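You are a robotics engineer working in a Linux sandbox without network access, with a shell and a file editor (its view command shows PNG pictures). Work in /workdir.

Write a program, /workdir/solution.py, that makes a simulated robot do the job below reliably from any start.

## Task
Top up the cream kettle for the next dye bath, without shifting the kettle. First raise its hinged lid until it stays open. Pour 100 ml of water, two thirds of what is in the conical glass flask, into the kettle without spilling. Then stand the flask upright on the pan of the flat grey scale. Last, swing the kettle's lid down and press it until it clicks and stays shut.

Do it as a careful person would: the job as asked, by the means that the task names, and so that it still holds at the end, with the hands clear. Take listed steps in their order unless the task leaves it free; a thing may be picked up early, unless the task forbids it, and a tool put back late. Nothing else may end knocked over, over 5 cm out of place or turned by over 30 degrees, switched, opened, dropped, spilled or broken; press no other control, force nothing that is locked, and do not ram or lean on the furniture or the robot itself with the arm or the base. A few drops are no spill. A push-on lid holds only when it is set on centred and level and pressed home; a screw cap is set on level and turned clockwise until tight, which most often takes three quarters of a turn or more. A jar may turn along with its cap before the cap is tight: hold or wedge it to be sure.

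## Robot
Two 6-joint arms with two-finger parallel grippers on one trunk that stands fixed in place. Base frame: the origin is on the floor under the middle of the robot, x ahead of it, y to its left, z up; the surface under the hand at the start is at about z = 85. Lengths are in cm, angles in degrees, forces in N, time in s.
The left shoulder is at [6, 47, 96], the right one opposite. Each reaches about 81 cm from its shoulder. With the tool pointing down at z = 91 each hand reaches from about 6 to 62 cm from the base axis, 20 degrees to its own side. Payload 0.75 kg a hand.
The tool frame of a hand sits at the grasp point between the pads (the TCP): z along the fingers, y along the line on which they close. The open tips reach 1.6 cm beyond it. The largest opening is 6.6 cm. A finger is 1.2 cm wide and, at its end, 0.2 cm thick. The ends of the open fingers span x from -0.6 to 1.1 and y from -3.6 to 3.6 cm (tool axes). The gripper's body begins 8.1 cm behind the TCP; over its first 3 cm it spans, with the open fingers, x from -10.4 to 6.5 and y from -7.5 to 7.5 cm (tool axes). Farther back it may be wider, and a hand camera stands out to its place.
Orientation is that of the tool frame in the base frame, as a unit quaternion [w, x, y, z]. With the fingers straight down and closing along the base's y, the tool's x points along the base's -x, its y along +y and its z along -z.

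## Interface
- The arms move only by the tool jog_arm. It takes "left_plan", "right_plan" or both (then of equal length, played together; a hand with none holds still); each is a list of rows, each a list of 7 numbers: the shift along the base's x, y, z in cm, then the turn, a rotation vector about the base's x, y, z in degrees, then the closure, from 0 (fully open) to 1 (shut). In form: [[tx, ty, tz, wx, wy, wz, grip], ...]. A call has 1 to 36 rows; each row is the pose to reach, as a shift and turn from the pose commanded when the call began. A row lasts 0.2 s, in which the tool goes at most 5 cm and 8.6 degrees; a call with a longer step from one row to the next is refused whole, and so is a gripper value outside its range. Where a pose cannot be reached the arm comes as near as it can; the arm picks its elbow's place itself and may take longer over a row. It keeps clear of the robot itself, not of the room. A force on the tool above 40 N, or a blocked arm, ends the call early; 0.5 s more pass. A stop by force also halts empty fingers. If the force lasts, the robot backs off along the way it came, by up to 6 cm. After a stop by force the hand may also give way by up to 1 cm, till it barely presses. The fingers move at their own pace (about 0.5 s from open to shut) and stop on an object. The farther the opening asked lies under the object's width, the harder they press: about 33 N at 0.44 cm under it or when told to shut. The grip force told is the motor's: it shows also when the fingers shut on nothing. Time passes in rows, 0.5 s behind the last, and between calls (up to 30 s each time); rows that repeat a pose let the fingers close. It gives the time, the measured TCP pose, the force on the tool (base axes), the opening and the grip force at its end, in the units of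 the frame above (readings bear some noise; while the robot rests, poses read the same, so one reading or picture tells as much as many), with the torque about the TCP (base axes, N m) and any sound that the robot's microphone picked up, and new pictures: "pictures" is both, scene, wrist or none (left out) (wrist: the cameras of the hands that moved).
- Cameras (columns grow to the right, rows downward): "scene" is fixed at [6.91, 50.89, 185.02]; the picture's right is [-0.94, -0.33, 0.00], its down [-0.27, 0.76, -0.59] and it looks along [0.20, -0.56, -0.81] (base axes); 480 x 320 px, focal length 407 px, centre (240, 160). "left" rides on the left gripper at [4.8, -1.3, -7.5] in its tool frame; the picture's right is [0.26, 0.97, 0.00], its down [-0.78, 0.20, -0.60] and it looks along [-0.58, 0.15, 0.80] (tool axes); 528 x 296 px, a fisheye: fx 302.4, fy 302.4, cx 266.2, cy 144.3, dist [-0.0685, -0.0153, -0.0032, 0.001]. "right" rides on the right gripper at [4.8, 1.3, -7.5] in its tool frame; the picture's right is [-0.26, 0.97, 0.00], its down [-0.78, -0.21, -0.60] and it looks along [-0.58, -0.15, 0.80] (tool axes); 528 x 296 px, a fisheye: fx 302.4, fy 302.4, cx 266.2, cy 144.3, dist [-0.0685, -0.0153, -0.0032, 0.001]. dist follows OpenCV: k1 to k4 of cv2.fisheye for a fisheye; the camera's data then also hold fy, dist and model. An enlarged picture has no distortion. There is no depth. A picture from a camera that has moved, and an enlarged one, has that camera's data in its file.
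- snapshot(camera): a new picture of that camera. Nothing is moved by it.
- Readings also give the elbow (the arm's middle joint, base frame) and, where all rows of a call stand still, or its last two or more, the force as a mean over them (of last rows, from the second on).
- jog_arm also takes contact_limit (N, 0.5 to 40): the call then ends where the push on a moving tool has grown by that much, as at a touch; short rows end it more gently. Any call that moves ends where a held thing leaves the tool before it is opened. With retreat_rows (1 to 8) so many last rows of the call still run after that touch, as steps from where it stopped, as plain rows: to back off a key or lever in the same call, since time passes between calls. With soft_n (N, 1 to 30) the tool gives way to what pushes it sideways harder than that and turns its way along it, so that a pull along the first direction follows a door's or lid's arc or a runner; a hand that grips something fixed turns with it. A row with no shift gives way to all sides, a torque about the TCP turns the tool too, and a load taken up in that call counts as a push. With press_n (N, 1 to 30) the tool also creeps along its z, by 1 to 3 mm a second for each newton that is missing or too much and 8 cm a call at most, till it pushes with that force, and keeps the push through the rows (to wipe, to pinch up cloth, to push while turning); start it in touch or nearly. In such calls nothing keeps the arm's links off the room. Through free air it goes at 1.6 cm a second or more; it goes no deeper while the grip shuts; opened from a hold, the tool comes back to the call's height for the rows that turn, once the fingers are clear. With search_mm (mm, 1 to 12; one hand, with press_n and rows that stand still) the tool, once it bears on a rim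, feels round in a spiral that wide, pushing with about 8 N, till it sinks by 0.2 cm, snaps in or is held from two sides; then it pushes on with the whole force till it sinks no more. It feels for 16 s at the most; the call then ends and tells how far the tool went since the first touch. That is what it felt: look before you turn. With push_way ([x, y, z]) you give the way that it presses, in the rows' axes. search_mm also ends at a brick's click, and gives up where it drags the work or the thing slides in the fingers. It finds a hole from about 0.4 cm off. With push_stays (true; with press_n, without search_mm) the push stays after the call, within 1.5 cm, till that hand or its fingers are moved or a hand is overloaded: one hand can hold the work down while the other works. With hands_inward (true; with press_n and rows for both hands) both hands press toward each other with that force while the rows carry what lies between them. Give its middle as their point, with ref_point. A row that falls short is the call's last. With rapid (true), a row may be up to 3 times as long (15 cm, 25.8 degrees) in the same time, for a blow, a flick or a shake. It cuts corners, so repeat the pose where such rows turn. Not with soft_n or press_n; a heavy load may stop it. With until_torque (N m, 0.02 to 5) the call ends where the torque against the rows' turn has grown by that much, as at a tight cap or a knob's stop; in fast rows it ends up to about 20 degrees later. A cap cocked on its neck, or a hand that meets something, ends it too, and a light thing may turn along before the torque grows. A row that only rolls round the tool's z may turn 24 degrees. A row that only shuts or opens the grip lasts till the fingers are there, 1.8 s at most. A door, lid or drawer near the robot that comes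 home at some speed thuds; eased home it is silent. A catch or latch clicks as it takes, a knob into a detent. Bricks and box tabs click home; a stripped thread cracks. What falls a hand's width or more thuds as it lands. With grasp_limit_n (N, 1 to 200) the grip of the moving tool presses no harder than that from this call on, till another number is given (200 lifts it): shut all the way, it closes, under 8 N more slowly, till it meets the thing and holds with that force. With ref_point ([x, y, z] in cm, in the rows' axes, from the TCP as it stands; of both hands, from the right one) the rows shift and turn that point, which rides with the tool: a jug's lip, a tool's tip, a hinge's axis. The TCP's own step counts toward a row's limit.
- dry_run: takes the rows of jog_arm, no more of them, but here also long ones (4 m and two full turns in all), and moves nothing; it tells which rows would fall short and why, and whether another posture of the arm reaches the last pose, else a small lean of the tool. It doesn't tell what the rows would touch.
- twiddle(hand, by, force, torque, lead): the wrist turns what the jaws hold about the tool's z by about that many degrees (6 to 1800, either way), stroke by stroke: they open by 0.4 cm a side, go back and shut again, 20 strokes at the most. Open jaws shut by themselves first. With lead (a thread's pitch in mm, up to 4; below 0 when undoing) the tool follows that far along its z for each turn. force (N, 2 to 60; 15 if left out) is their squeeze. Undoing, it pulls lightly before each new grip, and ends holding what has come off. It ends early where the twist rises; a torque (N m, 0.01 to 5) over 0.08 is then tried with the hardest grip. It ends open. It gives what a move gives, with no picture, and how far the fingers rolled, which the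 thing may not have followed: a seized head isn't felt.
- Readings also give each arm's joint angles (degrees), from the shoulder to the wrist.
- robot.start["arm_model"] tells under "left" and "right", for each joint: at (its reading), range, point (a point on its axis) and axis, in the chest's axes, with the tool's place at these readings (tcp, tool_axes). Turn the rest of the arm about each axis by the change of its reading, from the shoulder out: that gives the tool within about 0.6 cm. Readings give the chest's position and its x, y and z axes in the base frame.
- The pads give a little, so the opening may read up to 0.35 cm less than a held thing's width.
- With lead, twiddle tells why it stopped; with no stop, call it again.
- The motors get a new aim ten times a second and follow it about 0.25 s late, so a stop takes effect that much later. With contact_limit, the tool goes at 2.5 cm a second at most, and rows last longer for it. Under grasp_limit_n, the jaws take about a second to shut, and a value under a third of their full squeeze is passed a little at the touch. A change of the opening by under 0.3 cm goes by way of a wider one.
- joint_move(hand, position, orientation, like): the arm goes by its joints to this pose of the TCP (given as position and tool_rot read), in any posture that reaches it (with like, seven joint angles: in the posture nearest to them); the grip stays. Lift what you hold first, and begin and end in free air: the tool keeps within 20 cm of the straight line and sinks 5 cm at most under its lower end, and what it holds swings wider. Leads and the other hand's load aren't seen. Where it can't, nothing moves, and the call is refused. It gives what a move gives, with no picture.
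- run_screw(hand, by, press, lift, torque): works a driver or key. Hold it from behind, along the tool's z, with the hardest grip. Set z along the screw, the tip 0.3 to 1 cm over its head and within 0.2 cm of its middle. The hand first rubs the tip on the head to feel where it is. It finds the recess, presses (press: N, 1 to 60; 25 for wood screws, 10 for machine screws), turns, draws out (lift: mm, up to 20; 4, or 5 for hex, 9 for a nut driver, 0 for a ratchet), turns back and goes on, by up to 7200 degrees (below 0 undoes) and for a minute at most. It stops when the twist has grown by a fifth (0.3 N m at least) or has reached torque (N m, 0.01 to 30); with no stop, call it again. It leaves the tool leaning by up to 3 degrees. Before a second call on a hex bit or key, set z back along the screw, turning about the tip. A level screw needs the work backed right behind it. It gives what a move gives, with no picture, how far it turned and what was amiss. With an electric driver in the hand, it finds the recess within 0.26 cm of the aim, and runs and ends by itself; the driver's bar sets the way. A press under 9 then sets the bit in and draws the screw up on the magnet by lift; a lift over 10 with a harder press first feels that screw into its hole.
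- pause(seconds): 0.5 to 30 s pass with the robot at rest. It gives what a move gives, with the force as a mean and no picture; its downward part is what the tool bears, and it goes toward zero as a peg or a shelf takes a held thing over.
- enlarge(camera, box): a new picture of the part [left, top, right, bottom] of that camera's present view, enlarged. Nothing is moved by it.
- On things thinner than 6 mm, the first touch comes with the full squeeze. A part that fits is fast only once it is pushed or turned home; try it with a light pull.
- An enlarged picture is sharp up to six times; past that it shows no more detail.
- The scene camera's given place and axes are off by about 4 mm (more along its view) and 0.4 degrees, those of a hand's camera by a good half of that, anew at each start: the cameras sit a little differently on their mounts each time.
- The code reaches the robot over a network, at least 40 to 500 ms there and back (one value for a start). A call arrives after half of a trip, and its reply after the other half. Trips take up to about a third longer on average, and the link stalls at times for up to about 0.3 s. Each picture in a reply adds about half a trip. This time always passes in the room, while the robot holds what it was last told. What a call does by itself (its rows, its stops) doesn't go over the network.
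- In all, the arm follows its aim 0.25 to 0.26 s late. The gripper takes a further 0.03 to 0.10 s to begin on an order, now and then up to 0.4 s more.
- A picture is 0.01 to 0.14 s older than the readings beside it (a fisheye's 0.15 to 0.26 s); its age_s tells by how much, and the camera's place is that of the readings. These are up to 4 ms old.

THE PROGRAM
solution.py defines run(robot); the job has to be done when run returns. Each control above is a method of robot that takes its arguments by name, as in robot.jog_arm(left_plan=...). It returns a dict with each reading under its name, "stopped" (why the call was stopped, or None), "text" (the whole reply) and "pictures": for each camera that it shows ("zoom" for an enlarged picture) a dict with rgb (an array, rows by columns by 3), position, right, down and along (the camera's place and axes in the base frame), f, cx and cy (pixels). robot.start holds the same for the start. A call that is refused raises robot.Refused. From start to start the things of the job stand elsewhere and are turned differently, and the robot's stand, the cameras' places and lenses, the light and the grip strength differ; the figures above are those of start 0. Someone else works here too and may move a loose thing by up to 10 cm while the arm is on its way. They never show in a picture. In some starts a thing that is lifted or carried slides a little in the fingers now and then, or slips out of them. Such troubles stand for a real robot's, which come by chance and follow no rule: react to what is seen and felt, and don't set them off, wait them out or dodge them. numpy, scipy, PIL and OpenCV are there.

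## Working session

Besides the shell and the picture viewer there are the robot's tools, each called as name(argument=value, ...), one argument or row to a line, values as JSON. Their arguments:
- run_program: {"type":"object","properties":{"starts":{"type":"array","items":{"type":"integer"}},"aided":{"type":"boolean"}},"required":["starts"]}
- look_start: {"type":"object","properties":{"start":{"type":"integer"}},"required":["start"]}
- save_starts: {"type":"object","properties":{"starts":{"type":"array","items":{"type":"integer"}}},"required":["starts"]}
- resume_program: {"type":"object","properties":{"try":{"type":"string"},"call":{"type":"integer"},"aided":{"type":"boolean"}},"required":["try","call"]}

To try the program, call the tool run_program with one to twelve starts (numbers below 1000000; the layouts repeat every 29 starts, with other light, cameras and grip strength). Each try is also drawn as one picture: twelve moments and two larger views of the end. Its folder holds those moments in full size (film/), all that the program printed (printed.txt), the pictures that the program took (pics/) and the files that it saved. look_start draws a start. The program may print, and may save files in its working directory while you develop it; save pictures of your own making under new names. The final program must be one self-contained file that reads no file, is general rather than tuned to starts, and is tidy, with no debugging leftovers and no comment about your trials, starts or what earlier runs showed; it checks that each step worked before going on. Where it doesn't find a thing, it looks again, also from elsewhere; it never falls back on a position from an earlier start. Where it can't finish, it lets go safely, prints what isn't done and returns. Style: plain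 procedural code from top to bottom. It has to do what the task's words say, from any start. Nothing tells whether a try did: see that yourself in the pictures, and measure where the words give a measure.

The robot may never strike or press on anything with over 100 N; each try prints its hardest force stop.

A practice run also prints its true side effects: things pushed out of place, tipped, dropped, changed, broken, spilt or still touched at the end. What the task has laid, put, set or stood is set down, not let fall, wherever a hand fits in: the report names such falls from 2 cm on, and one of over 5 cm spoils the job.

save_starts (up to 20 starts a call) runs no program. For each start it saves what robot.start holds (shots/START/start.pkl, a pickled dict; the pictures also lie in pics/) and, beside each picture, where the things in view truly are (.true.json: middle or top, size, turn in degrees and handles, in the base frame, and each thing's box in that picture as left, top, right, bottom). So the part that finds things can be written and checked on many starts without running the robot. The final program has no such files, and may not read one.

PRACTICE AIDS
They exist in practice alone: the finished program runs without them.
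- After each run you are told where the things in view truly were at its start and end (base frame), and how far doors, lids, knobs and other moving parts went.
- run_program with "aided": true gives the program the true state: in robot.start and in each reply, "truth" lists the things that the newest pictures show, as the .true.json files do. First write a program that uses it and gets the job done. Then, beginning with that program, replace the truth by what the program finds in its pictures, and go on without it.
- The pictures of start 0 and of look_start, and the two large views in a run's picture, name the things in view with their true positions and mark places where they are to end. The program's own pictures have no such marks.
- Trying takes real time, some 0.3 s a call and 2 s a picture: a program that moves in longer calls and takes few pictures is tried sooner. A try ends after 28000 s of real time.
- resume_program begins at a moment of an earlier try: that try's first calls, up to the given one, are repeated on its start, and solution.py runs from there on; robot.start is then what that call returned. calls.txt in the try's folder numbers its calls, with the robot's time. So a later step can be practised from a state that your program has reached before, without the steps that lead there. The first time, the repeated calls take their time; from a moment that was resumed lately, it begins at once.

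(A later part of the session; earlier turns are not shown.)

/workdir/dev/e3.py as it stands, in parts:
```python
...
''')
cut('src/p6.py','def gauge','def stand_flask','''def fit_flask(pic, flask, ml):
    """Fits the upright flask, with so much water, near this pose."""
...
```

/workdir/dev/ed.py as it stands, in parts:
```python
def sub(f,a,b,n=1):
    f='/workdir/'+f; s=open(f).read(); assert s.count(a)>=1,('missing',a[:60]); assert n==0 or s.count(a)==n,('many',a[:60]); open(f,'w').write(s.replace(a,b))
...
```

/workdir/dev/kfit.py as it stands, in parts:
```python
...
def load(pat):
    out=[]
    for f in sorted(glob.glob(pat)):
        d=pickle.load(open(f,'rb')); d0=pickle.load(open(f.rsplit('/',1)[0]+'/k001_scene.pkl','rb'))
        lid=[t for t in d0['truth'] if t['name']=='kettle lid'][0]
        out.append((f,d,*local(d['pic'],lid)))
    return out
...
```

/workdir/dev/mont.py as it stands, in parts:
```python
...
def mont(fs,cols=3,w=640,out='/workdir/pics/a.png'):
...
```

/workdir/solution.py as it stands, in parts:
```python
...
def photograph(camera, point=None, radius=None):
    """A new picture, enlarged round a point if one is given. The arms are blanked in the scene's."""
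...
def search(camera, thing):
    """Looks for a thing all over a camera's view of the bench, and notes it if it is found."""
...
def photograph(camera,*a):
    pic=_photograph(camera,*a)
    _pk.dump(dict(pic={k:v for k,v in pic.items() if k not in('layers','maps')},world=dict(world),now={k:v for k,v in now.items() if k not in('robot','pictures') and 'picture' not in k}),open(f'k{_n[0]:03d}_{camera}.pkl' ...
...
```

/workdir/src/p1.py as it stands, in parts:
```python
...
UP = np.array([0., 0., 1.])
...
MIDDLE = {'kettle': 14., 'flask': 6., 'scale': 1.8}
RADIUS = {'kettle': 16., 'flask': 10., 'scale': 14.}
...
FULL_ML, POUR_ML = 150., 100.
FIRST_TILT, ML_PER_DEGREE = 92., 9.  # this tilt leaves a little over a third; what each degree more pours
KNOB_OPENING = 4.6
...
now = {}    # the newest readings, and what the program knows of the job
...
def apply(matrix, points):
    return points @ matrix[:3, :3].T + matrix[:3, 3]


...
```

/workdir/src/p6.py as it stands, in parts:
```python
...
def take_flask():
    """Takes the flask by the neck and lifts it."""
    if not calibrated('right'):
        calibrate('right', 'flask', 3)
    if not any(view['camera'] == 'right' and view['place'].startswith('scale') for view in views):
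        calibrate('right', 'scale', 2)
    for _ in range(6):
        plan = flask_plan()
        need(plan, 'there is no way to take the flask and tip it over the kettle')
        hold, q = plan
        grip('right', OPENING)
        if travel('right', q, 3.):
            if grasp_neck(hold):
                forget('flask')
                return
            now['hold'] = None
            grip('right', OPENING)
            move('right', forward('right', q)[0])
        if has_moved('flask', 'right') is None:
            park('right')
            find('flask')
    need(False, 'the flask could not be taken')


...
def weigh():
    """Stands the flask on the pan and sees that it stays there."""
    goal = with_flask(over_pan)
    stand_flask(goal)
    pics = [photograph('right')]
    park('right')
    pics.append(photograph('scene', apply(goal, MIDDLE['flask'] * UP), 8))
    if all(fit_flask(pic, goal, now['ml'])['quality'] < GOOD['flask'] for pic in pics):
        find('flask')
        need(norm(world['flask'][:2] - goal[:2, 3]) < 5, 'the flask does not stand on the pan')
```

View /workdir/pics/a.png

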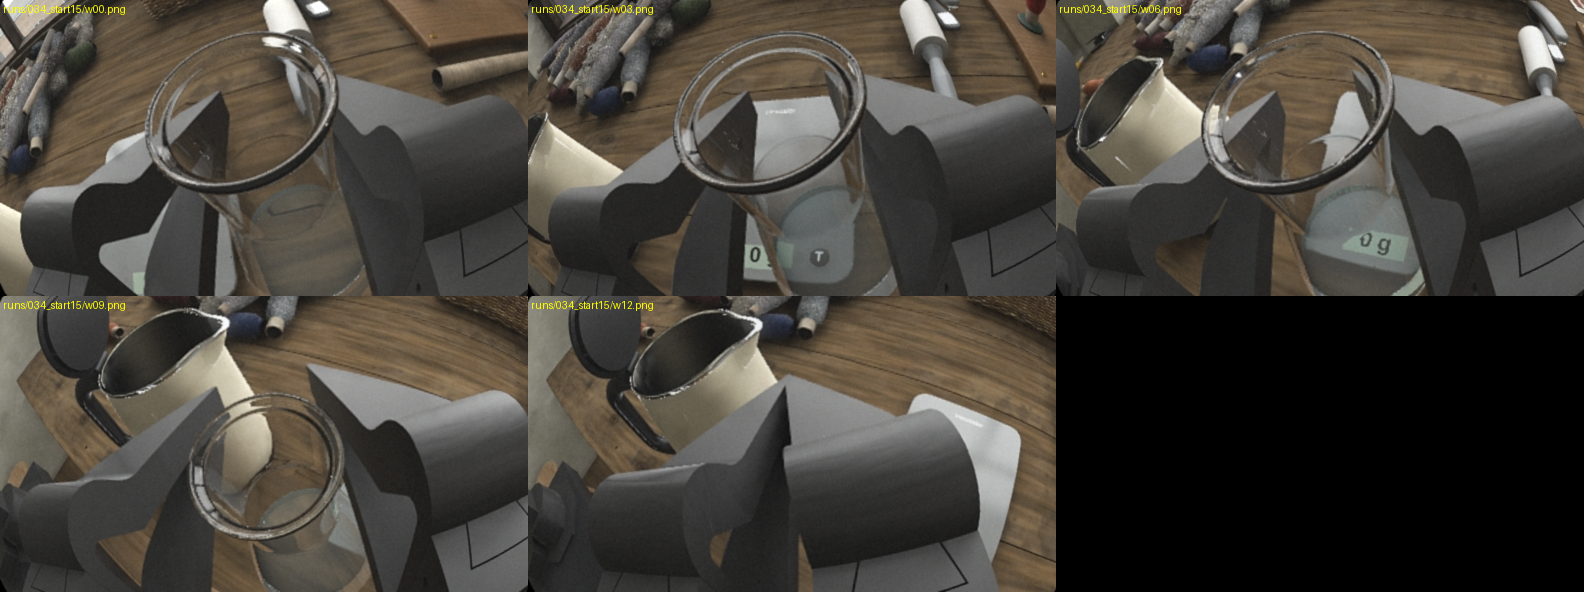

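```bash
cd /workdir && cat src/p2.py; grep -n "row 34" -B8 -A14 runs/032_start60/log.txt | cut -c1-300
```

```text
# ---------------------------------------------------------------------------------- pictures

def prepare(camera, picture):
    """Adds brightness and colour layers to a picture, and notes where its camera was told to be."""
    rgb = picture['rgb'].astype(np.float32)
    r, g, b = np.log(rgb + 12).transpose(2, 0, 1)
    layers = np.dstack([np.log(rgb.mean(2) + 12), 1.2 * (r - b), 1.2 * (g - (r + b) / 2)])
    told = pose(picture['position'], np.column_stack([picture[k] for k in ('right', 'down', 'along')]))
    pic = dict(picture, camera=camera, layers=cv2.GaussianBlur(layers, (0, 0), .7), mount=told,
               usable=np.pad(np.ones(np.subtract(r.shape, 6), np.uint8), 3))
    if camera != 'scene':
        pic['joints'] = read_joints(camera)
        pic['mount'] = inv(forward(camera, pic['joints'])[0]) @ told
        finger = np.array([[.9, 0, 1.9], [-.9, 0, 1.9], [.9, .6, 1.9], [-1.9, 0, -6], [1.9, 0, -4],
                           [1.9, 3.2, -3], [1.9, 3.2, -5.5], [-1.9, 3.2, -6]])
        finger[:, 1] += now[camera + '_gripper_width'] / 2 - .15
        for s in (1, -1):
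            uv = project(pic, apply(inv(pic['mount']), finger * [1, s, 1]))
            cv2.fillConvexPoly(pic['usable'], cv2.convexHull(np.clip(uv, -9e3, 9e3).astype(np.int32)), 0)
    return pic


def camera_pose(pic, errors):
    e = errors[pic['camera']]
    mount = pose(pic['mount'][:3, 3] + e[:3], rot(e[3:6]) @ pic['mount'][:3, :3])
    return mount if pic['camera'] == 'scene' else forward(pic['camera'], pic['joints'] + e[6:])[0] @ mount


def project(pic, points):
    """Pixels of points that are given in the camera's frame."""
    xy, z = points[..., :2], points[..., 2:]
    if pic.get('model') == 'fisheye':
        r = norm(xy, axis=-1, keepdims=True) + 1e-9
        t = np.minimum(np.arctan2(r, z), 1.45)
        size = t * np.polyval([*pic['dist'][::-1], 1], t * t) / r
    else:
        size = 1 / np.maximum(z, .5)
    return [pic['cx'], pic['cy']] + pic['f'] * xy * size


def sample(image, uv, border=cv2.BORDER_REPLICATE):
    return cv2.remap(image, (uv - .5).astype(np.float32), None, cv2.INTER_LINEAR, borderMode=border)


def in_picture(pic, seen, edge):
    """The edge points that the picture shows, their pixels and their normals."""
    uv = project(pic, apply(seen, edge[:, :3]))
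    along = unit(project(pic, apply(seen, edge[:, :3] + edge[:, 3:])) - uv + 1e-12)
    shown = sample(pic['usable'], uv[None], cv2.BORDER_CONSTANT)[0] > 0
    return edge[shown, :3], uv[shown], along[shown, ::-1] * [1, -1]


def match(pic, uv, normal, reach):
    """How far along its normal each point's best edge lies, and how clear that edge is."""
    steps = np.arange(-reach - 1, reach + 1.01, .5)
    line = uv[:, None] + normal[:, None] * steps[:, None]
    colour = np.mean([sample(pic['layers'], line + normal[:, None, ::-1] * [k, -k]) for k in range(-2, 3)], 0)
    strength = norm(colour[:, 4:] - colour[:, :-4], axis=2)
    before, here, after = strength[:, :-2], strength[:, 1:-1], strength[:, 2:]
    clear = np.where((here > before) & (here >= after), here / (here + .12), 0)
    best = np.arange(len(uv)), (clear * np.exp(-(steps[3:-3] / reach) ** 2)).argmax(1)
    fine = .5 * (before - after)[best] / ((before - 2 * here + after)[best] - 1e-9)
    return steps[3:-3][best[1]] + .5 * np.clip(fine, -1, 1), clear[best]


def edge_maps(pic):
    """For twelve directions, how clear an edge of that direction lies near each pixel."""
    if 'maps' not in pic:
        dx, dy = cv2.Sobel(pic['layers'], -1, 1, 0) / 4, cv2.Sobel(pic['layers'], -1, 0, 1) / 4
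        slopes = [norm(dx * c + dy * s, axis=2) for c, s, _ in map(heading, range(0, 180, 15))]
        pure = [np.maximum(slopes[k] - slopes[k - 6], 0) * pic['usable'] for k in range(12)]
        pic['maps'] = np.array([cv2.GaussianBlur(m / (m + .12), (0, 0), 1.3) for m in pure], np.float32)
    return pic['maps']


def agreement(pic, seen, edge):
    """How well the picture's edges agree with these."""
    _, uv, normal = in_picture(pic, seen, edge)
    way = np.round(bearing(normal.T) / 15).astype(int) % 12
    return edge_maps(pic)[way, uv[:, 1].astype(int), uv[:, 0].astype(int)].sum() / (len(uv) + 20)


def slide(pic, guesses, shape, span):
    """Slides each guessed pose over the picture by up to span pixels; gives the best."""
    maps = np.pad(edge_maps(pic), ((0, 0), (span, span), (span, span)))
    best = -1, guesses[0]
    for seen in guesses:
        edge = shape(inv(seen)[:3, 3])
        _, uv, normal = in_picture(pic, seen, edge)
        score = np.zeros((2 * span + 1,) * 2)
        for (u, v), k in zip(uv.astype(int), np.round(bearing(normal.T) / 15).astype(int) % 12):
            score += maps[k, v:v + 2 * span + 1, u:u + 2 * span + 1]
        score /= np.sqrt(len(edge))
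        if score.max() > best[0]:
            dv, du = np.subtract(np.unravel_index(score.argmax(), score.shape), span)
            best = score.max(), pose(turn=np.degrees([-dv, du, 0]) / pic['f']) @ seen
    return best[1]


def nudge(step, middle):
    return pose(step[:3]) @ about(middle * UP, step[3:])


def difference(a, b, middle):
    """The step that nudges pose a to pose b."""
    d = inv(a) @ b
    return np.r_[apply(d, middle * UP) - middle * UP, rotvec(d)]


def fit(pic, seen, shape, middle, slack, reaches=(8, 5, 3, 2.5)):
    """Fits a shape's pose in the camera's frame to the picture's edges, within about this slack."""
    start, prior = seen, np.diag(1 / np.square(slack))
    for reach in reaches:
        edge = shape(inv(seen)[:3, 3])
        points, uv, normal = in_picture(pic, seen, edge)
        if len(points) < 30:
            return dict(seen=seen, quality=0.)
        offset, clear = match(pic, uv, normal, reach)
        slope = np.column_stack([((project(pic, apply(seen, points + d)) - uv) * normal).sum(1) * 100
                                 for d in np.eye(3) / 100])
        slope = np.hstack([slope, np.radians(np.cross(points - middle * UP, slope))])
        pull, step = prior @ difference(seen, start, middle), np.zeros(6)
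        for _ in range(6):
            weight = clear ** 2 / (1 + ((slope @ step - offset) / max(.7, reach / 4)) ** 2)
            sure = (slope.T * weight) @ slope
            step = np.linalg.solve(sure + prior, slope.T @ (weight * offset) + pull)
        seen = seen @ nudge(step, middle)
    miss = offset - slope @ step
    return dict(seen=seen, sure=sure, rest=np.linalg.solve(sure + prior / 50, slope.T @ (weight * miss)),
                quality=np.mean(clear * np.exp(-(miss / 1.5) ** 2)) * min(1, 2.5 * len(points) / len(edge)))


def misfit(view, guess):
    seen = inv(camera_pose(view, guess)) @ standing(guess[view['place']])
    return view['weight'] @ (difference(view['seen'], seen, view['middle']) - view['rest'])


def remember(pic, thing, found):
    """Adds a fit to the views, and works out the places and errors that suit all views best."""
    shape_error = np.diag(np.square([.04, .04, .04, .15, .15, .3]))
    values, vectors = np.linalg.eigh(inv(inv(found['sure'] / 2 + 1e-6 * np.eye(6)) + shape_error))
    views.append(dict(found, place=thing, middle=MIDDLE[thing], camera=pic['camera'], mount=pic['mount'],
                      joints=pic.get('joints'), weight=(vectors * np.sqrt(abs(values))).T))
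    spread = {'scene': [.5] * 3 + [.3] * 3, 'left': [.18] * 3 + [.2] * 3 + [2.5] * 6}
    spread['right'] = spread['left']
    ends = np.cumsum([len(v) for v in world.values()])
    columns = {name: np.arange(end - len(world[name]), end) for name, end in zip(world, ends)}
    prior = np.concatenate([1 / np.square(spread.get(name, [30.] * 3)) for name in world])
    for trust in (30, 10, 4, 4):
        total = np.diag(prior)
        pull = -prior * np.concatenate([v * (name in spread) for name, v in world.items()])
        for view in views:
            miss, slope = misfit(view, world), np.zeros((6, len(prior)))
            for name in (view['camera'], view['place']):
                for column, d in zip(columns[name], np.eye(len(world[name])) / 50):
                    slope[:, column] = 50 * (misfit(view, {**world, name: world[name] + d}) - miss)
            weight = 1 / (1 + (norm(miss) / trust) ** 2)
            total += weight * slope.T @ slope
            pull -= weight * slope.T @ miss
        step = np.linalg.solve(total, pull)
        for name in world:
            world[name] = world[name] + step[columns[name]]


def forget(thing):
    """A thing has left its place. Its old views still tell of the arms' errors."""
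    if thing in world:
        former = f'{thing} before view {len(views)}'
        world[former] = world.pop(thing)
        for view in views:
            if view['place'] == thing:
                view['place'] = former


def blob(thing, eye):
    """The border of the patch by which a thing stands out from the bench."""
    if thing == 'kettle':
        wall = outline(rings(KETTLE_WALL), eye, 1.5)
        rim = outline(rings(KETTLE_WALL[-1:]), eye, 1.) * [1, 1, 1, -1, -1, -1]
        return np.vstack([wall[wall[:, 2] < 19], rim[unit(rim[:, :2]) @ unit(eye[:2]) > .3]])
    if thing == 'flask':
        return outline(rings(water_profile(now['ml'])), eye, .6)
    return outline(scale_plate(), eye, 1.5)


def candidates(pic, thing):
    """The likeliest places on the bench: the kettle is lighter than it, water and scale are greyer."""
    camera = camera_pose(pic, world)
    layer = cv2.GaussianBlur(pic['layers'] @ np.float32([1, 0, 0] if thing == 'kettle' else [.4, -1, 0]),
                             (0, 0), .8)
    gap, band = (.5, .5) if thing == 'flask' else (1., 1.)
    grid = np.array([[x, y, 0] for x in np.arange(-4, 4, gap) for y in np.arange(-4, 4, gap)])
    found = []
    for x, y, yaw in itertools.product(range(20, 70, 8), range(-60, 61, 8),
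                                       range(-90, 90, 10) if thing == 'scale' else [0]):
        seen = inv(camera) @ standing([x, y, yaw])
        points, _, normal = in_picture(pic, seen, border := blob(thing, inv(seen)[:3, 3]))
        if len(points) < .6 * len(border):
            continue
        uv = project(pic, apply(seen, points + (grid @ rot([0, 0, yaw]))[:, None]))
        out = normal * band * pic['f'] / norm(seen[:3, 3])
        contrast = np.tanh((sample(layer, uv - out) - sample(layer, uv + out)) / .25)
        score = contrast.mean(1) - .5 * contrast.std(1)
        found.append((score.max(), *(grid[score.argmax()] + [x, y, yaw])))
    places = []
    for _, *place in sorted(found, reverse=True):
        if len(places) < 4 and all(norm(np.subtract(place, other)[:2]) > 4 for other in places):
            places.append(np.array(place))
    return places


180-[111.5] >> has_moved
181-[111.5]  fit 22 scene 14.0 q 0.67
182-[111.5] << has_moved False  {'lid': 82.0, 'kettle': [47.4, 14.5, -66.0], 'flask': [39.0, 20.0, 108.1, 63.0], 'scale': [49.0, -15.0, 0.0]}
183-[111.5] >> check_hold
184-[111.5] << check_hold None [0.65, 0.35, 0.58, 0.58, 0.38, 0.54, 0.57, 0.49, 0.5, 0.34, 0.26, 0.29, 0.49, 0.53, 0.51] {'lid': 82.0, 'kettle': [47.4, 14.5, -66.0], 'flask': [39.0, 20.0, 108.1, 63.0], 'scale': [49.0, -15.0, 0.0]}
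185-[111.5] HOLD [-0.4, 0.0, 0.13, 0.0, 0.0, 0.0] slope 11.93 pose [39.67, 19.71, 107.82] 62.04
186-[115.1]  call 97 jog_arm right 12 q [67, 58, 34, -87, 22, -23] F [10.4, 24.8, -7.3] w 3.14 21.8  
187-[115.1]   drive miss [0.04, 0.08, 0.03, 0.01, -0.18, -0.78] dq [-1.4, 4.3, -6.3, -0.3, -2.1, 8.3] lag [-0.11, -3.93, -0.06, -0.16, -0.24, 0.97]
188:[122.5]  call 98 jog_arm right 36 q [66, 59, 36, -97, 21, 2] F [-3.2, -8.8, -1.2] w 3.14 21.8 stopped in row 34 (right hand): the force on the tool passed its limit at 40 N (the readings are from after the stop); the commanded pose is now the measured one stops so far: 1, the hardest at 40 N | s
189-[123.4]  call 99 joint_move right 0 q [66, 58, 36, -97, 21, 1] F [8.3, 20.3, -9.0] w 3.14 21.6  stops so far: 1, the hardest at 40 N
190-[125.6]  call 100 jog_arm right 8 q [66, 57, 37, -100, 22, 9] F [8.1, 16.2, -8.3] w 3.14 22.2  stops so far: 1, the hardest at 40 N
191-[125.6]   drive miss [0.25, 0.15, -0.06, -0.33, 0.73, -0.35] dq [-0.1, -1.0, 0.2, -3.1, 0.9, 7.8] lag [-0.08, -3.72, -0.43, -0.82, 0.02, 1.28]
192-[125.6]   drive miss [0.25, 0.15, -0.06, -0.33, 0.73, -0.35] dq [-0.4, -1.2, 2.9, -13.4, 0.1, 31.6] lag [-0.08, -3.72, -0.43, -0.82, 0.02, 1.28]
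193-[126.8]  call 101 jog_arm right 3 q [66, 57, 37, -100, 22, 11] F [1.8, 4.4, -7.5] w 3.14 22.2  stops so far: 1, the hardest at 40 N
194-[126.8]   drive miss [0.0, 0.01, -0.0, -0.04, 0.01, 0.49] dq [0.0, 0.0, 0.0, 0.1, 0.0, 2.3] lag [-0.08, -3.72, -0.43, -0.92, 0.02, 0.89]
195-[130.4]  call 102 pause right 0 q [66, 57, 36, -100, 22, 11] F [2.6, 6.3, -8.0] w 3.14 22.1  stops so far: 1, the hardest at 40 N
196-[134.6]  call 103 jog_arm right 18 q [68, 56, 37, -87, 23, -30] F [11.7, 26.5, -7.3] w 3.14 21.8  stops so far: 1, the hardest at 40 N
197-[134.6]   drive miss [-0.04, -0.36, -0.02, 0.48, -0.07, -1.26] dq [1.5, -1.1, 0.7, 13.1, 1.4, -40.7] lag [0.24, -3.76, 0.02, -0.72, 0.19, 0.07]
198-[138.6]  call 104 jog_arm right 17 q [81, 32, 72, -87, 46, -83] F [4.8, 22.2, -1.5] w 3.14 21.9  stops so far: 1, the hardest at 40 N
199-[138.6]   drive miss [-0.46, -0.02, -0.1, 0.2, -0.8, 1.61] dq [13.1, -24.0, 34.3, -0.1, 22.7, -52.8] lag [0.17, -2.89, -0.53, -0.11, 0.45, -1.28]
200-[138.6] << pour 92.73 [0.65, 0.35, 0.58, 0.58, 0.38, 0.54, 0.57, 0.49, 0.5, 0.34, 0.26, 0.29, 0.49, 0.53, 0.51] {'lid': 81.9, 'kettle': [47.4, 14.5, -66.0], 'flask': [29.7, 7.8, 106.6, 3.0], 'scale': [49.0, -15.0, 0.0]}
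201-[138.6] >> water_left
202-[138.6] >> over_pan
```

```bash
cd /workdir && cat src/p4.py; sed -n 110,291p src/p1.py
```

```text
# ----------------------------------------------------------------------------------- the lid

def on_knob(hold, angle, off=0):
    return pose(np.zeros(3) + off) @ standing(world['kettle']) @ lid_turn(angle) @ hold


def lid_plan(hand, first, last):
    """The easiest way to pinch the knob and swing the lid: its cost, the hold and the first posture."""
    best = np.inf, None, None
    angles = np.linspace(first, last, 9)
    for azimuth, slope in itertools.product(range(0, 360, 5), (18, 13, 28, 45)):
        turn = axes(-heading(azimuth, slope), heading(azimuth + 90))
        hold = pose(KNOB - .1 * UP - turn @ [.25, 0, .7], turn)
        swing = [on_knob(hold, angle) for angle in angles]
        for q in inverse(hand, drawn_back(swing[0])):
            path = trace(hand, q, [drawn_back(swing[0]), *swing, drawn_back(swing[-1])])
            if not path:
                continue
            cost = (abs(np.diff(path[1:-1], axis=0)).sum(0) @ [1, 1, 1, 1, 1, .5] + .1 * abs(q - PARKED).sum()
                    + 8 * max(18 - slope, 0) + 2 * stretch(path))
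            if cost < best[0] and all(clearance(hand, p, 4.6, angle, at='kettle') > .9
                                      for p, angle in zip(path, [first, *angles, last])):
                best = cost, hold, q
    return best


def lid_in_scene():
    """About how far the scene camera sees the lid stand open, or None."""
    pic = photograph('scene', apply(standing(world['kettle']), 21 * UP), 17)
    seen = inv(camera_pose(pic, world)) @ standing(world['kettle'])
    body = fit(pic, seen, lambda eye: body_edges(eye, now['lid']), MIDDLE['kettle'], [.3] * 3 + [.4] * 3, (5, 3))
    angles = np.arange(-1., 90)
    scores = [agreement(pic, body['seen'], lid_edges(inv(body['seen'])[:3, 3], angle)) for angle in angles]
    return angles[np.argmax(scores)] if max(scores) > 1.8 * np.median(scores) else None


def see_knob(hand, angles, off=0):
    """Fits the lid, from each of these angles, to the hand's picture.

    Gives the lid's angle and how far the knob lies from its reckoned place at that angle, or None.
    """
    pic = photograph(hand)
    camera, kettle = camera_pose(pic, world), standing(world['kettle'])
    fits = {angle: fit(pic, inv(camera) @ pose(np.zeros(3) + off) @ kettle, lambda eye: lid_edges(eye, angle),
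                       KNOB[2], [.2] * 3 + ([1, 3, 1] if angle else [.2] * 3), (12, 8, 5, 3))
            for angle in angles}
    angle = max(fits, key=lambda angle: fits[angle]['quality'])
    if fits[angle]['quality'] < GOOD['lid']:
        return None
    lid = camera @ fits[angle]['seen'] @ lid_turn(angle)
    if angle > 0:
        x, _, z = (inv(kettle) @ lid)[:3, 2]
        angle = min(bearing([z, x]), LID_OPEN)
    return angle, apply(lid, KNOB) - apply(kettle @ lid_turn(angle), KNOB)


def note_lid(hand):
    """Looks whether the lid is shut or how far it stands open. Tells whether that could be seen."""
    seen = see_knob(hand, (0, 70, 74, 78, 82))
    angle = seen[0] if seen else lid_in_scene()
    if angle is not None:
        now['lid'] = 0. if angle < 35 else min(angle, LID_OPEN)
    return angle is not None


def pinched(hand):
    return 1.8 < now[hand + '_gripper_width'] < 2.6


def pinch_knob(hand, hold):
    """Centres the open fingers on the knob by sight and shuts them. Gives the knob's offset, or None."""
    off = np.zeros(3)
    for back in (2.5, 0, 0, 0, 0, 0):
        tool = drawn_back(on_knob(hold, now['lid'], off), back)
        if not move(hand, tool):
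            return None
        settle(hand, tool, .3 if back else .12)
        seen = see_knob(hand, [now['lid'] + d for d in ((0, -3, 3) if now['lid'] else (0,))], off)
        if not seen:
            return None
        now['lid'], off = seen
        if (abs(difference(on_knob(hold, *seen), tool_pose(hand), 0)[:3]) < [.17, .1, .3]).all():
            break
    grip(hand, 0, grasp_limit_n=10)
    return off if pinched(hand) else None


def swing(hand, last, off):
    """Swings the pinched lid to this angle. Gives the tool's pose on the lid, or None if it was stopped."""
    hold = inv(on_knob(np.eye(4), now['lid'], off)) @ tool_pose(hand)
    angles = np.linspace(now['lid'], last, int(abs(last - now['lid']) / 3) + 2)[1:]
    path = trace(hand, joints(hand), [on_knob(hold, angle, off) for angle in angles], strict=False)
    need(path, f'the {hand} arm cannot follow the lid')
    arrived = drive(hand, path, free=False)
    now['lid'] = last
    return hold if arrived else None


def let_go_of_knob(hand):
    """Opens the fingers and draws back. Tells whether the lid could be seen from there."""
    grip(hand, KNOB_OPENING)
    move(hand, drawn_back(tool_pose(hand)))
    call('pause', seconds=1.)
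    return note_lid(hand)


def take_knob(last):
    """Pinches the knob for a swing to this angle. Gives the hand and the knob's offset."""
    for _ in range(5):
        first = now['lid']
        hand = min(SIDE, key=lambda hand: lid_plan(hand, first, last)[0] + 60 * (hand == 'right'))
        if hand != now.get('lid hand', hand):
            park(now['lid hand'])
        now['lid hand'] = hand
        if not any(view['camera'] == hand and view['place'].startswith('kettle') for view in views):
            calibrate(hand, 'kettle', 4)
        _, hold, q = lid_plan(hand, first, last)
        need(hold is not None, 'neither hand can reach the knob of the lid')
        grip(hand, KNOB_OPENING)
        if travel(hand, q, 3.):
            call('pause', seconds=.5)
            note_lid(hand)
            if not has_moved('kettle', hand) and abs(now['lid'] - first) < 12:
                off = pinch_knob(hand, hold)
                if off is not None:
                    return hand, off
                let_go_of_knob(hand)
                park(hand)
        has_moved('kettle', touched=True)
    need(False, 'the knob of the lid could not be pinched')


def open_lid():
    """Swings the lid up to just short of its stop, where pulling on would drag the kettle."""
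    for _ in range(3):
        hand, off = take_knob(LID_OPEN)
        swing(hand, max(now['lid'], 76), off)
        for _ in range(3):
            call('pause', seconds=.5)
            now['lid'], off = see_knob(hand, (70, 74, 78, 82), off) or (now['lid'], off)
            if now['lid'] > LID_STAYS + .5 or not pinched(hand):
                break
            swing(hand, LID_OPEN - 1, off)
        seen = let_go_of_knob(hand)
        park(hand)
        has_moved('kettle', touched=True)
        if seen and now['lid'] > LID_STAYS:
            now['clicked'] = False
            return
    need(False, 'the lid does not stay open')


def shut_lid():
    """Swings the lid down and presses on, a little at a time, till its catch clicks."""
    for _ in range(3):
        hand, off = take_knob(0)
        if now['lid'] > 0:
            now['clicked'] = False
        hold = swing(hand, min(now['lid'], 5), off)
        for depth in np.arange(0, 2.1, .4):
            if hold is None or not pinched(hand) or depth and now['clicked']:
                break
            move(hand, pose(-depth * UP) @ on_knob(hold, 0, off), step=.25, free=False)
        now['lid'] = 0.
        seen = let_go_of_knob(hand)
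        park(hand)
        if seen and now['lid'] == 0 and now['clicked']:
            return
        has_moved('kettle', touched=True)
    need(False, 'the lid did not click shut')




def lid_turn(angle):
    return about(HINGE, [0, angle, 0])


def forward(hand, q):
    """The tool's pose, the elbow and the wrist at these joint angles."""
    upper = rot([0, 0, q[0]]) @ rot([0, q[1] - 90, 0])
    fore = upper @ rot([0, q[2], 0])
    tool = fore @ rot([q[3], 0, 0]) @ rot([0, q[4], 0]) @ rot([q[5], 0, 0])
    elbow = SHOULDER[hand] + UPPER_ARM * upper[:, 0]
    wrist = elbow + FOREARM * fore[:, 0]
    return pose(wrist + HAND * tool[:, 0], tool @ TOOL_AXES), elbow, wrist


def inverse(hand, tool):
    """The postures (wrist bent one way or the other) that put the tool at this pose."""
    w = tool[:3, 3] - HAND * tool[:3, 2] - SHOULDER[hand]
    d = norm(w)
    if not 10 < d < UPPER_ARM + FOREARM - .3:
        return []
    bend = np.degrees(np.arccos((d * d - UPPER_ARM ** 2 - FOREARM ** 2) / (2 * UPPER_ARM * FOREARM)))
    lean = 90 - np.degrees(np.arcsin(w[2] / d)
                           + np.arccos((UPPER_ARM ** 2 + d * d - FOREARM ** 2) / (2 * UPPER_ARM * d)))
    m = (rot([0, 0, bearing(w)]) @ rot([0, lean - 90 + bend, 0])).T @ tool[:3, :3] @ TOOL_AXES.T
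    pitch = np.degrees(np.arccos(np.clip(m[0, 0], -1, 1)))
    return [np.array([bearing(w), lean, bend, bearing([-s * m[2, 0], s * m[1, 0]]), s * pitch,
                      bearing([s * m[0, 2], s * m[0, 1]])]) for s in (1, -1)]


def read_joints(hand):
    j, s = now[hand + '_joint angles'], SIDE[hand]
    return np.array([s * j[0], j[1] + 11.3, j[3] - 11.2, s * j[4], j[5], s * j[6]])


def joints(hand):
    return read_joints(hand) + world[hand][6:]


def tool_pose(hand):
    return forward(hand, joints(hand))[0]


# ------------------------------------------------------------------------------------ shapes

def rings(profile, n=72):
    a = np.linspace(0, 2 * np.pi, n, endpoint=False)
    return np.vstack([np.column_stack([r * np.cos(a), r * np.sin(a), np.full(n, z)]) for r, z in profile])


def curve(points, gap, closed=False, flat=None):
    """Evenly spaced edge points along a line: rows of place and direction."""
    flat = points if flat is None else flat
    if closed:
        points, flat = np.vstack([points, points[:1]]), np.vstack([flat, flat[:1]])
    run = np.r_[0, np.cumsum(norm(np.diff(flat, axis=0), axis=1))]
    at = np.arange(gap / 2, run[-1], gap)
    here, ahead = (np.column_stack([np.interp(at + d, run, c) for c in points.T]) for d in (0, .02))
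    return np.hstack([here, ahead - here])


def outline(points, eye, gap):
    """The edge points round a convex body as seen from the eye."""
    sight = points.mean(0) - eye
    seen = (points - eye) @ axes(unit(sight), unit(np.cross(sight, [.3, .9, .1])))
    flat = seen[:, :2] / seen[:, 2:] * norm(sight)
    hull = cv2.convexHull(flat.astype(np.float32), returnPoints=False)[:, 0]
    return curve(points[hull], gap, True, flat[hull])


def corner(u, v):
    """The signed distance from the region where both u and v are below zero."""
    return np.hypot(np.maximum(u, 0), np.maximum(v, 0)) + np.minimum(np.maximum(u, v), 0)


def kettle_gap(points, angle):
    """How far points of the kettle's frame lie outside its body, handle, lid and knob."""
    x, y, z = points.T
    body = corner(np.hypot(x, y) - np.interp(z, *KETTLE_WALL.T[::-1]), z - KETTLE_WALL[-1, 1])
    handle = corner(np.hypot(corner(x - 10.4, abs(z - 11) - 4.8) - 2.2, y) - 1.13, 5 - x)
    on_lid = apply(lid_turn(-angle), points)
    x, y, z = on_lid.T
    r = np.hypot(x, y)
    lid = corner(np.maximum(r - LID[0, 0], LID_FRONT - x),
                 np.maximum(LID[0, 1] - z, z - np.interp(r, *LID[:0:-1].T)))
    x, y, z = (on_lid - KNOB).T
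    return np.min([body, handle, lid, corner(np.hypot(x, y) - 1.19, abs(z) - .42)], axis=0)


def unhidden(edge, eye, angle, reach=24):
    rays = edge[:, None, :3] + unit(eye - edge[:, :3])[:, None] * np.arange(.6, reach, .4)[:, None]
    return edge[kettle_gap(rays.reshape(-1, 3), angle).reshape(len(edge), -1).min(1) > -.18]


def facing(edge, eye):
    return ((eye - edge[:, :3]) * edge[:, :3])[:, :2].sum(1) > 0


def lid_edges(eye, angle):
    lid = rings(LID)
    lid[:, 0] = np.maximum(lid[:, 0], LID_FRONT)
    rim = outline(apply(lid_turn(angle), lid), eye, .4)
    if angle < 10:
        rim = rim[~facing(rim, eye) | (rim[:, 0] < LID_FRONT + .3)]
    knob = outline(apply(lid_turn(angle), rings(KNOB_CAP, 36) + KNOB), eye, .2)
    return unhidden(np.vstack([rim, knob]), eye, angle)


def body_edges(eye, angle):
    wall = outline(rings(KETTLE_WALL), eye, .6)
    wall = wall[(wall[:, 2] < 19.2) & ((wall[:, 0] > -4.2) | (wall[:, 2] < 12))]
    rim = curve(rings(KETTLE_WALL[-1:]), .4, True)
    rim = rim[facing(rim, eye) & (abs(rim[:, 0] - .6) < 4.8)]
    a = np.radians(np.linspace(-55, 55, 45))
    r = 5.98 + 2.11 * np.exp(-(a / .31) ** 2)
    spout = curve(np.column_stack([-r * np.cos(a), r * np.sin(a), np.full(45, 19.55)]), .4)
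    grip = curve(np.array([[6.2, 0, 17.7], [10.4, 0, 18], [12.07, 0, 16.4], [12.57, 0, 14.57],
                           [12.57, 0, 5.9], [11.1, 0, 4], [8, 0, 4]]), .7)
    across = np.hstack([1.13 * unit(np.cross(grip[:, 3:], grip[:, :3] - eye)), 0 * grip[:, 3:]])
    parts = [wall, rim, spout, grip + across, grip - across]
    if eye[0] > -3 and angle < 10:
        barrel = rings([(.35, -1.9), (.35, 1.9)], 16)[:, [0, 2, 1]] + HINGE + [.1, 0, .06]
        parts.append(outline(barrel, eye, .4))
    return unhidden(np.vstack(parts), eye, angle)


def water_profile(ml):
    """Bottom and surface of so much water in the upright flask."""
    z = np.linspace(FLASK_INSIDE[0, 1], 8, 200)
    r = np.interp(z, *FLASK_INSIDE.T[::-1])
    held = np.r_[0, np.cumsum(np.pi * (r[1:] * r[:-1]) * np.diff(z))]
    return np.array([FLASK_INSIDE[0], [np.interp(ml, held, r), np.interp(ml, held, z)]])


def glass_edges(eye, above):
    cone = outline(rings(FLASK_CONE), eye, .3)
    neck = outline(rings([FLASK_CONE[1], (1.7, 14.)]), eye, .3)
    return np.vstack([cone[(cone[:, 2] > above) & (cone[:, 2] < 10.4)],
                      neck[(neck[:, 2] > 11) & (neck[:, 2] < 13.5)], outline(rings(FLASK_LIP), eye, .25)])


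def flask_edges(eye, ml):
    water = water_profile(ml)
    sides = outline(rings(water), eye, .3)
    return np.vstack([curve(rings(water[1:]), .3, True), sides[sides[:, 2] < water[1, 1] - .3],
                      glass_edges(eye, water[1, 1] + .5)])


def held_edges(eye):
    return np.vstack([glass_edges(eye, 0), outline(rings(FLASK_LIP), eye, .1)])


def level_edges(eye, ml):
    water = water_profile(ml)
    return np.vstack([curve(rings(water[1:]), .15, True), glass_edges(eye, water[1, 1] + .5)])


def lip_edges(eye):
    """The lip's outline and inner edge, about its own middle."""
    return np.vstack([outline(rings(FLASK_LIP - [0, LIP]), eye, .1), curve(rings([(1.5, .1)]), .15, True)])


def scale_plate():
    corners = rings([(2., SCALE_SIZE[2]), (2., SCALE_SIZE[2] - .6)], 40)
    return corners + np.sign(corners + 1e-6) * np.r_[SCALE_SIZE[:2] - 2., 0]


def scale_edges(eye):
    z = SCALE_SIZE[2]
    display = np.array([[-9.85, -3, z], [-7.45, -3, z], [-7.45, 3, z], [-9.85, 3, z]])
    return np.vstack([outline(scale_plate(), eye, .6), curve(display, .4, True),
                      curve(rings([(.9, z + .15)]) + [-8.6, -5.5, 0], .4, True)])


def edges(thing, eye):
    """The edges that a thing shows to an eye, in its own frame and in its present state."""
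    if thing == 'kettle':
        return np.vstack([body_edges(eye, now['lid']), lid_edges(eye, now['lid'])])
    return flask_edges(eye, now['ml']) if thing == 'flask' else scale_edges(eye)
```

```bash
cd /workdir && cat > dev/disp.py <<'E'
# crops the scale's display from each try's own pictures (film end frame and the last zooms)
import sys,glob,json,cv2,numpy as np,re,os
def crop(run):
    film=sorted(glob.glob(run+'/film/*.png'))[-1]
    return film
for r in sys.argv[1:]: print(r,crop(r),cv2.imread(crop(r)).shape, sorted(os.listdir(r+'/pics'))[-8:])
E
python3 dev/disp.py runs/032_start60; ls runs/032_start60/pics | grep zoom.png | tail -8; cat dev/mont.py; cat runs/032_start60/pics/000_scene.json; ls runs/032_start60 | grep -v "^[fk][0-9]"
```

```text
runs/032_start60 runs/032_start60/film/11_222s.png (400, 640, 3) ['184_right.json', '184_right.png', '187_right.json', '187_right.png', '189_right.json', '189_right.png', '200_right.json', '200_right.png']
149_zoom.png
151_zoom.png
154_zoom.png
156_zoom.png
158_zoom.png
160_zoom.png
170_zoom.png
177_zoom.png
import sys,glob,pickle,numpy as np
from PIL import Image,ImageDraw
def mont(fs,cols=3,w=640,out='/workdir/pics/a.png'):
    ims=[]
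    for f in fs:
        if isinstance(f,str):
            im=Image.fromarray(pickle.load(open(f,'rb'))['pic']['rgb']) if f.endswith('pkl') else Image.open(f).convert('RGB'); lab='/'.join(f.split('/')[-3:])[-40:]
        else: im=Image.fromarray(f[0]); lab=f[1]
        im=im.resize((w,int(w*im.size[1]/im.size[0])),Image.LANCZOS); ImageDraw.Draw(im).text((3,3),lab,fill=(255,255,0)); ims.append(im)
    h=max(i.size[1] for i in ims); M=Image.new('RGB',(w*cols,h*((len(ims)+cols-1)//cols)))
    for i,im in enumerate(ims): M.paste(im,((i%cols)*w,(i//cols)*h))
    M.save(out)
if __name__=='__main__':
    mont(sys.argv[3:],int(sys.argv[1]),int(sys.argv[2]))
{"position": [-13.44, 58.61, 164.05], "right": [-0.7445, -0.6676, 0.0], "down": [-0.3885, 0.4332, -0.8133], "along": [0.543, -0.6055, -0.5819], "f": 429.8, "cx": 240.0, "cy": 160.0, "age_s": 0.109}calls.txt
display.png
film
film.png
lag.txt
log.txt
pics
printed.txt
solution.py
state_open_lid.pkl
state_shut_lid.pkl
state_take_flask.pkl
state_top_up.pkl
state_weigh.pkl
```

View /workdir/runs/032_start60/film.png

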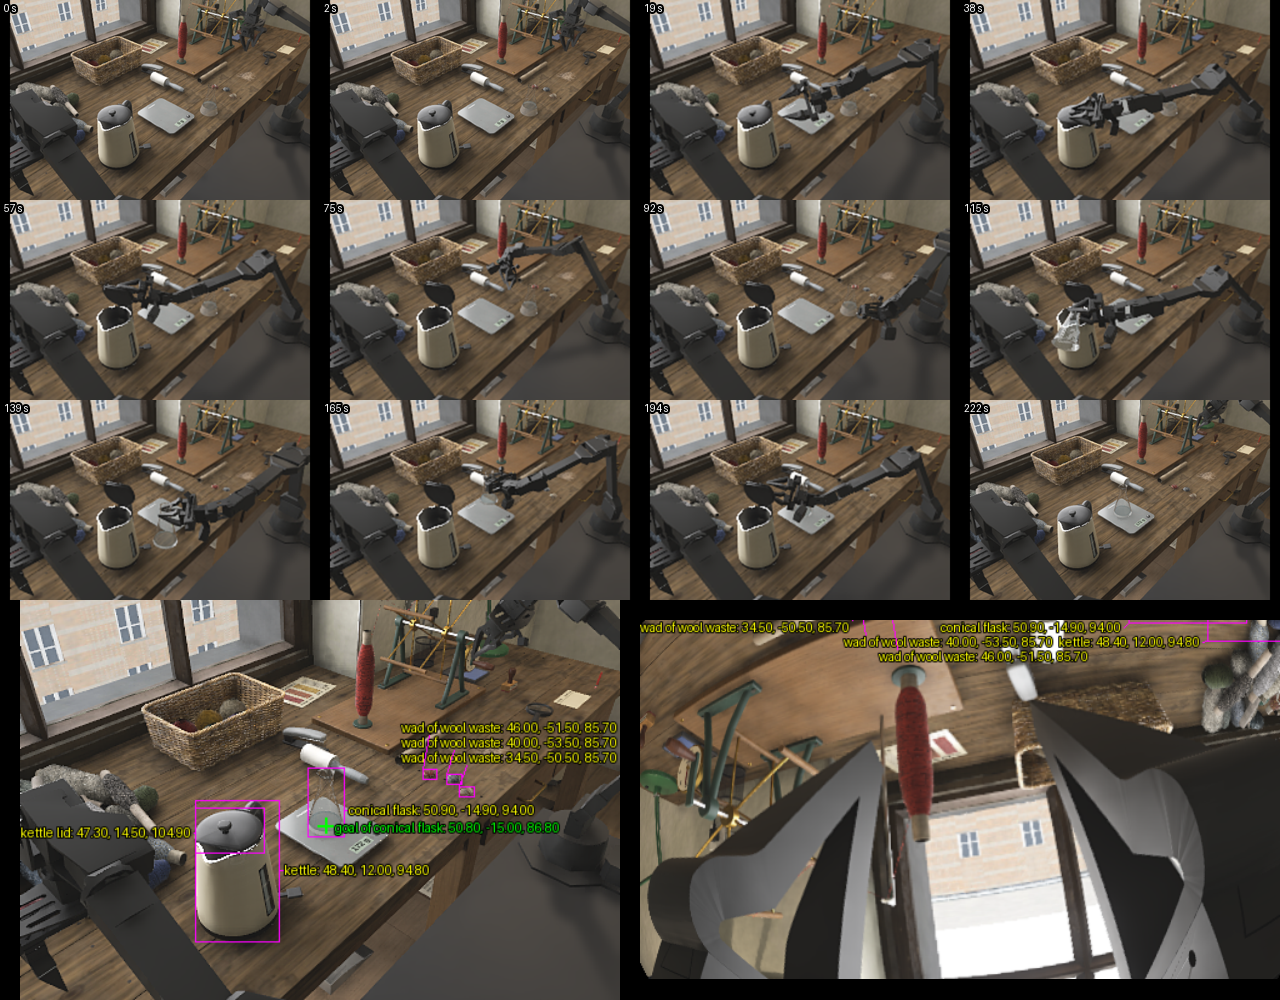

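```bash
cd /workdir && cat > dev/disp.py <<'E'
# straightens the scale's display from each try's last film frame and from its own last picture that shows it
import sys,glob,json,cv2,numpy as np,re,os
from mont import mont
def flat(img,cam,top,sc,off):
    u,v=np.meshgrid(np.linspace(5.5,-5.5,330),np.linspace(3,-3,180))
    P=np.stack([top[0]-1.8-8.65+v,top[1]+u,np.full(u.shape,86.8)],-1)-cam['position']
    c=P@np.array([cam['right'],cam['down'],cam['along']]).T
    uv=(np.array([cam['cx'],cam['cy']])+cam['f']*c[...,:2]/c[...,2:])*sc+off-.5
    return cv2.remap(img,uv.astype(np.float32),None,cv2.INTER_CUBIC)[...,::-1].copy()
out=[]
runs=sorted([r for a in sys.argv[1:] for r in glob.glob(f'/workdir/runs/{a}_start*')],key=lambda r:(r.split('/')[-1][:3],int(r.split('start')[-1])))
for r in runs:
    s=int(r.split('start')[-1]); T=json.load(open(f'/workdir/shots/{s%29}/pics/000_scene.true.json'))['things']
    top=[t for t in T if t['name']=='yarn scale pan'][0]['top']
    cam=json.load(open(r+'/pics/000_scene.json'))
    a=flat(cv2.imread(sorted(glob.glob(r+'/film/*.png'))[-1]),cam,top,1.25,[20,0])
    out.append((a,r.split('/')[-1]))
mont(out,4,330)
E
cd dev && python3 disp.py 032
```

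```text
(no output)
```

View /workdir/pics/a.png

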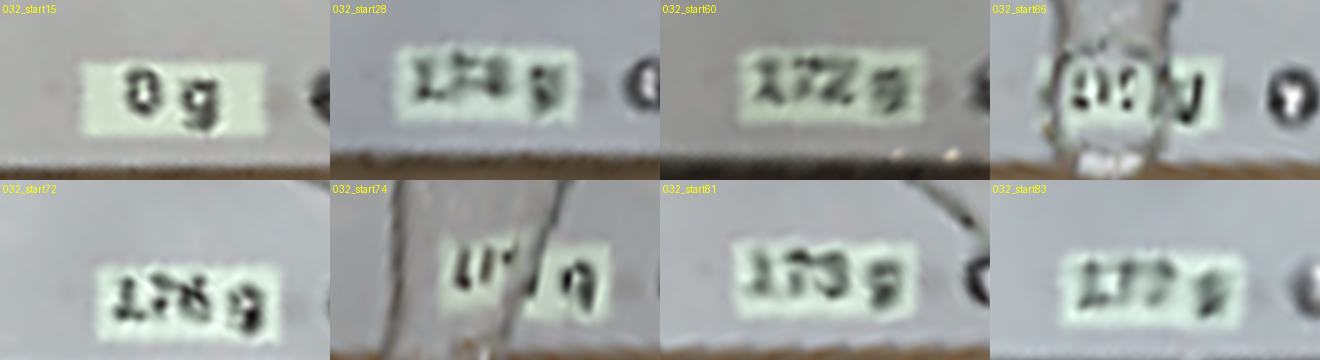

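```bash
cd /workdir/dev && cat ed.py && python3 - <<'E'
from ed import *
sub('src/p6.py',"""                raise
        now['hold'] = None
""","""                raise
        print('The flask has slipped out of the fingers.')
        now['hold'] = None
""")
sub('src/p6.py',"pics.append(photograph('scene', apply(goal, MIDDLE['flask'] * UP), 8))","pics.append(photograph('scene', goal[:3, 3], RADIUS['scale']))")
sub('src/p1.py',"FIRST_TILT, ML_PER_DEGREE = 92., 9.","FIRST_TILT, ML_PER_DEGREE = 91.8, 9.")
E
cd /workdir && cat src/p[0-9].py > solution.py && python3 - <<'E'
import ast,re,collections
src=open('/workdir/solution.py').read(); t=ast.parse(src)
names=collections.Counter(n.id for n in ast.walk(t) if isinstance(n,ast.Name) and isinstance(n.ctx,ast.Load))
for n in t.body:
    if isinstance(n,ast.FunctionDef):
        if not names[n.name]: print('unused def',n.name)
        loads={m.id for m in ast.walk(n) if isinstance(m,ast.Name) and isinstance(m.ctx,ast.Load)}
        for m in ast.walk(n):
            if isinstance(m,ast.Name) and isinstance(m.ctx,ast.Store) and m.id not in loads and m.id!='_': print('unused local',n.name,m.id)
            if isinstance(m,ast.arg) and m.arg not in loads: print('unused arg',n.name,m.arg)
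    elif isinstance(n,ast.Assign):
        for m in ast.walk(n):
            if isinstance(m,ast.Name) and isinstance(m.ctx,ast.Store) and not names[m.id]: print('unused const',m.id)
print(len(src.split('\n')),max(map(len,src.split('\n'))))
print(re.findall(r'\n\n\n\n+.*',src))
print([l for l in src.split('\n') if re.search(r'open\(|truth|start \d|trial|debug|imwrite|pickle',l)])
E
```

```text
def sub(f,a,b,n=1):
    f='/workdir/'+f; s=open(f).read(); assert s.count(a)>=1,('missing',a[:60]); assert n==0 or s.count(a)==n,('many',a[:60]); open(f,'w').write(s.replace(a,b))
def cut(f,a,b,new):
    f='/workdir/'+f; s=open(f).read(); i=s.index(a); j=s.index(b,i+1) if b else len(s); open(f,'w').write(s[:i]+new+s[j:])
unused arg gauge eye
1512 117
['\n\n\n\n\ndef flask_pose():', '\n\n\n\n\n# ----------------------------------------------------------------------------------- the job']
[]
```

```bash
cd /workdir && python3 - <<'E'
import glob
fs=sorted(glob.glob('src/p[0-9].py'))
for f in fs:
    s=open(f).read().strip('\n')+'\n'
    open(f,'w').write(s+('' if f==fs[-1] else '\n\n'))
E
cat src/p[0-9].py > solution.py && python3 -c "
import re;s=open('solution.py').read();print(re.findall(r'\n\n\n\n+.*',s), len(s.split('\n')))" && python3 -c "import solution" && rm -rf src_bak_033 && cp -r src src_bak_033 && md5sum solution.py
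```

```text
[] 1508
137e912eb34fbf5646d660cfa7c024b6  solution.py
```

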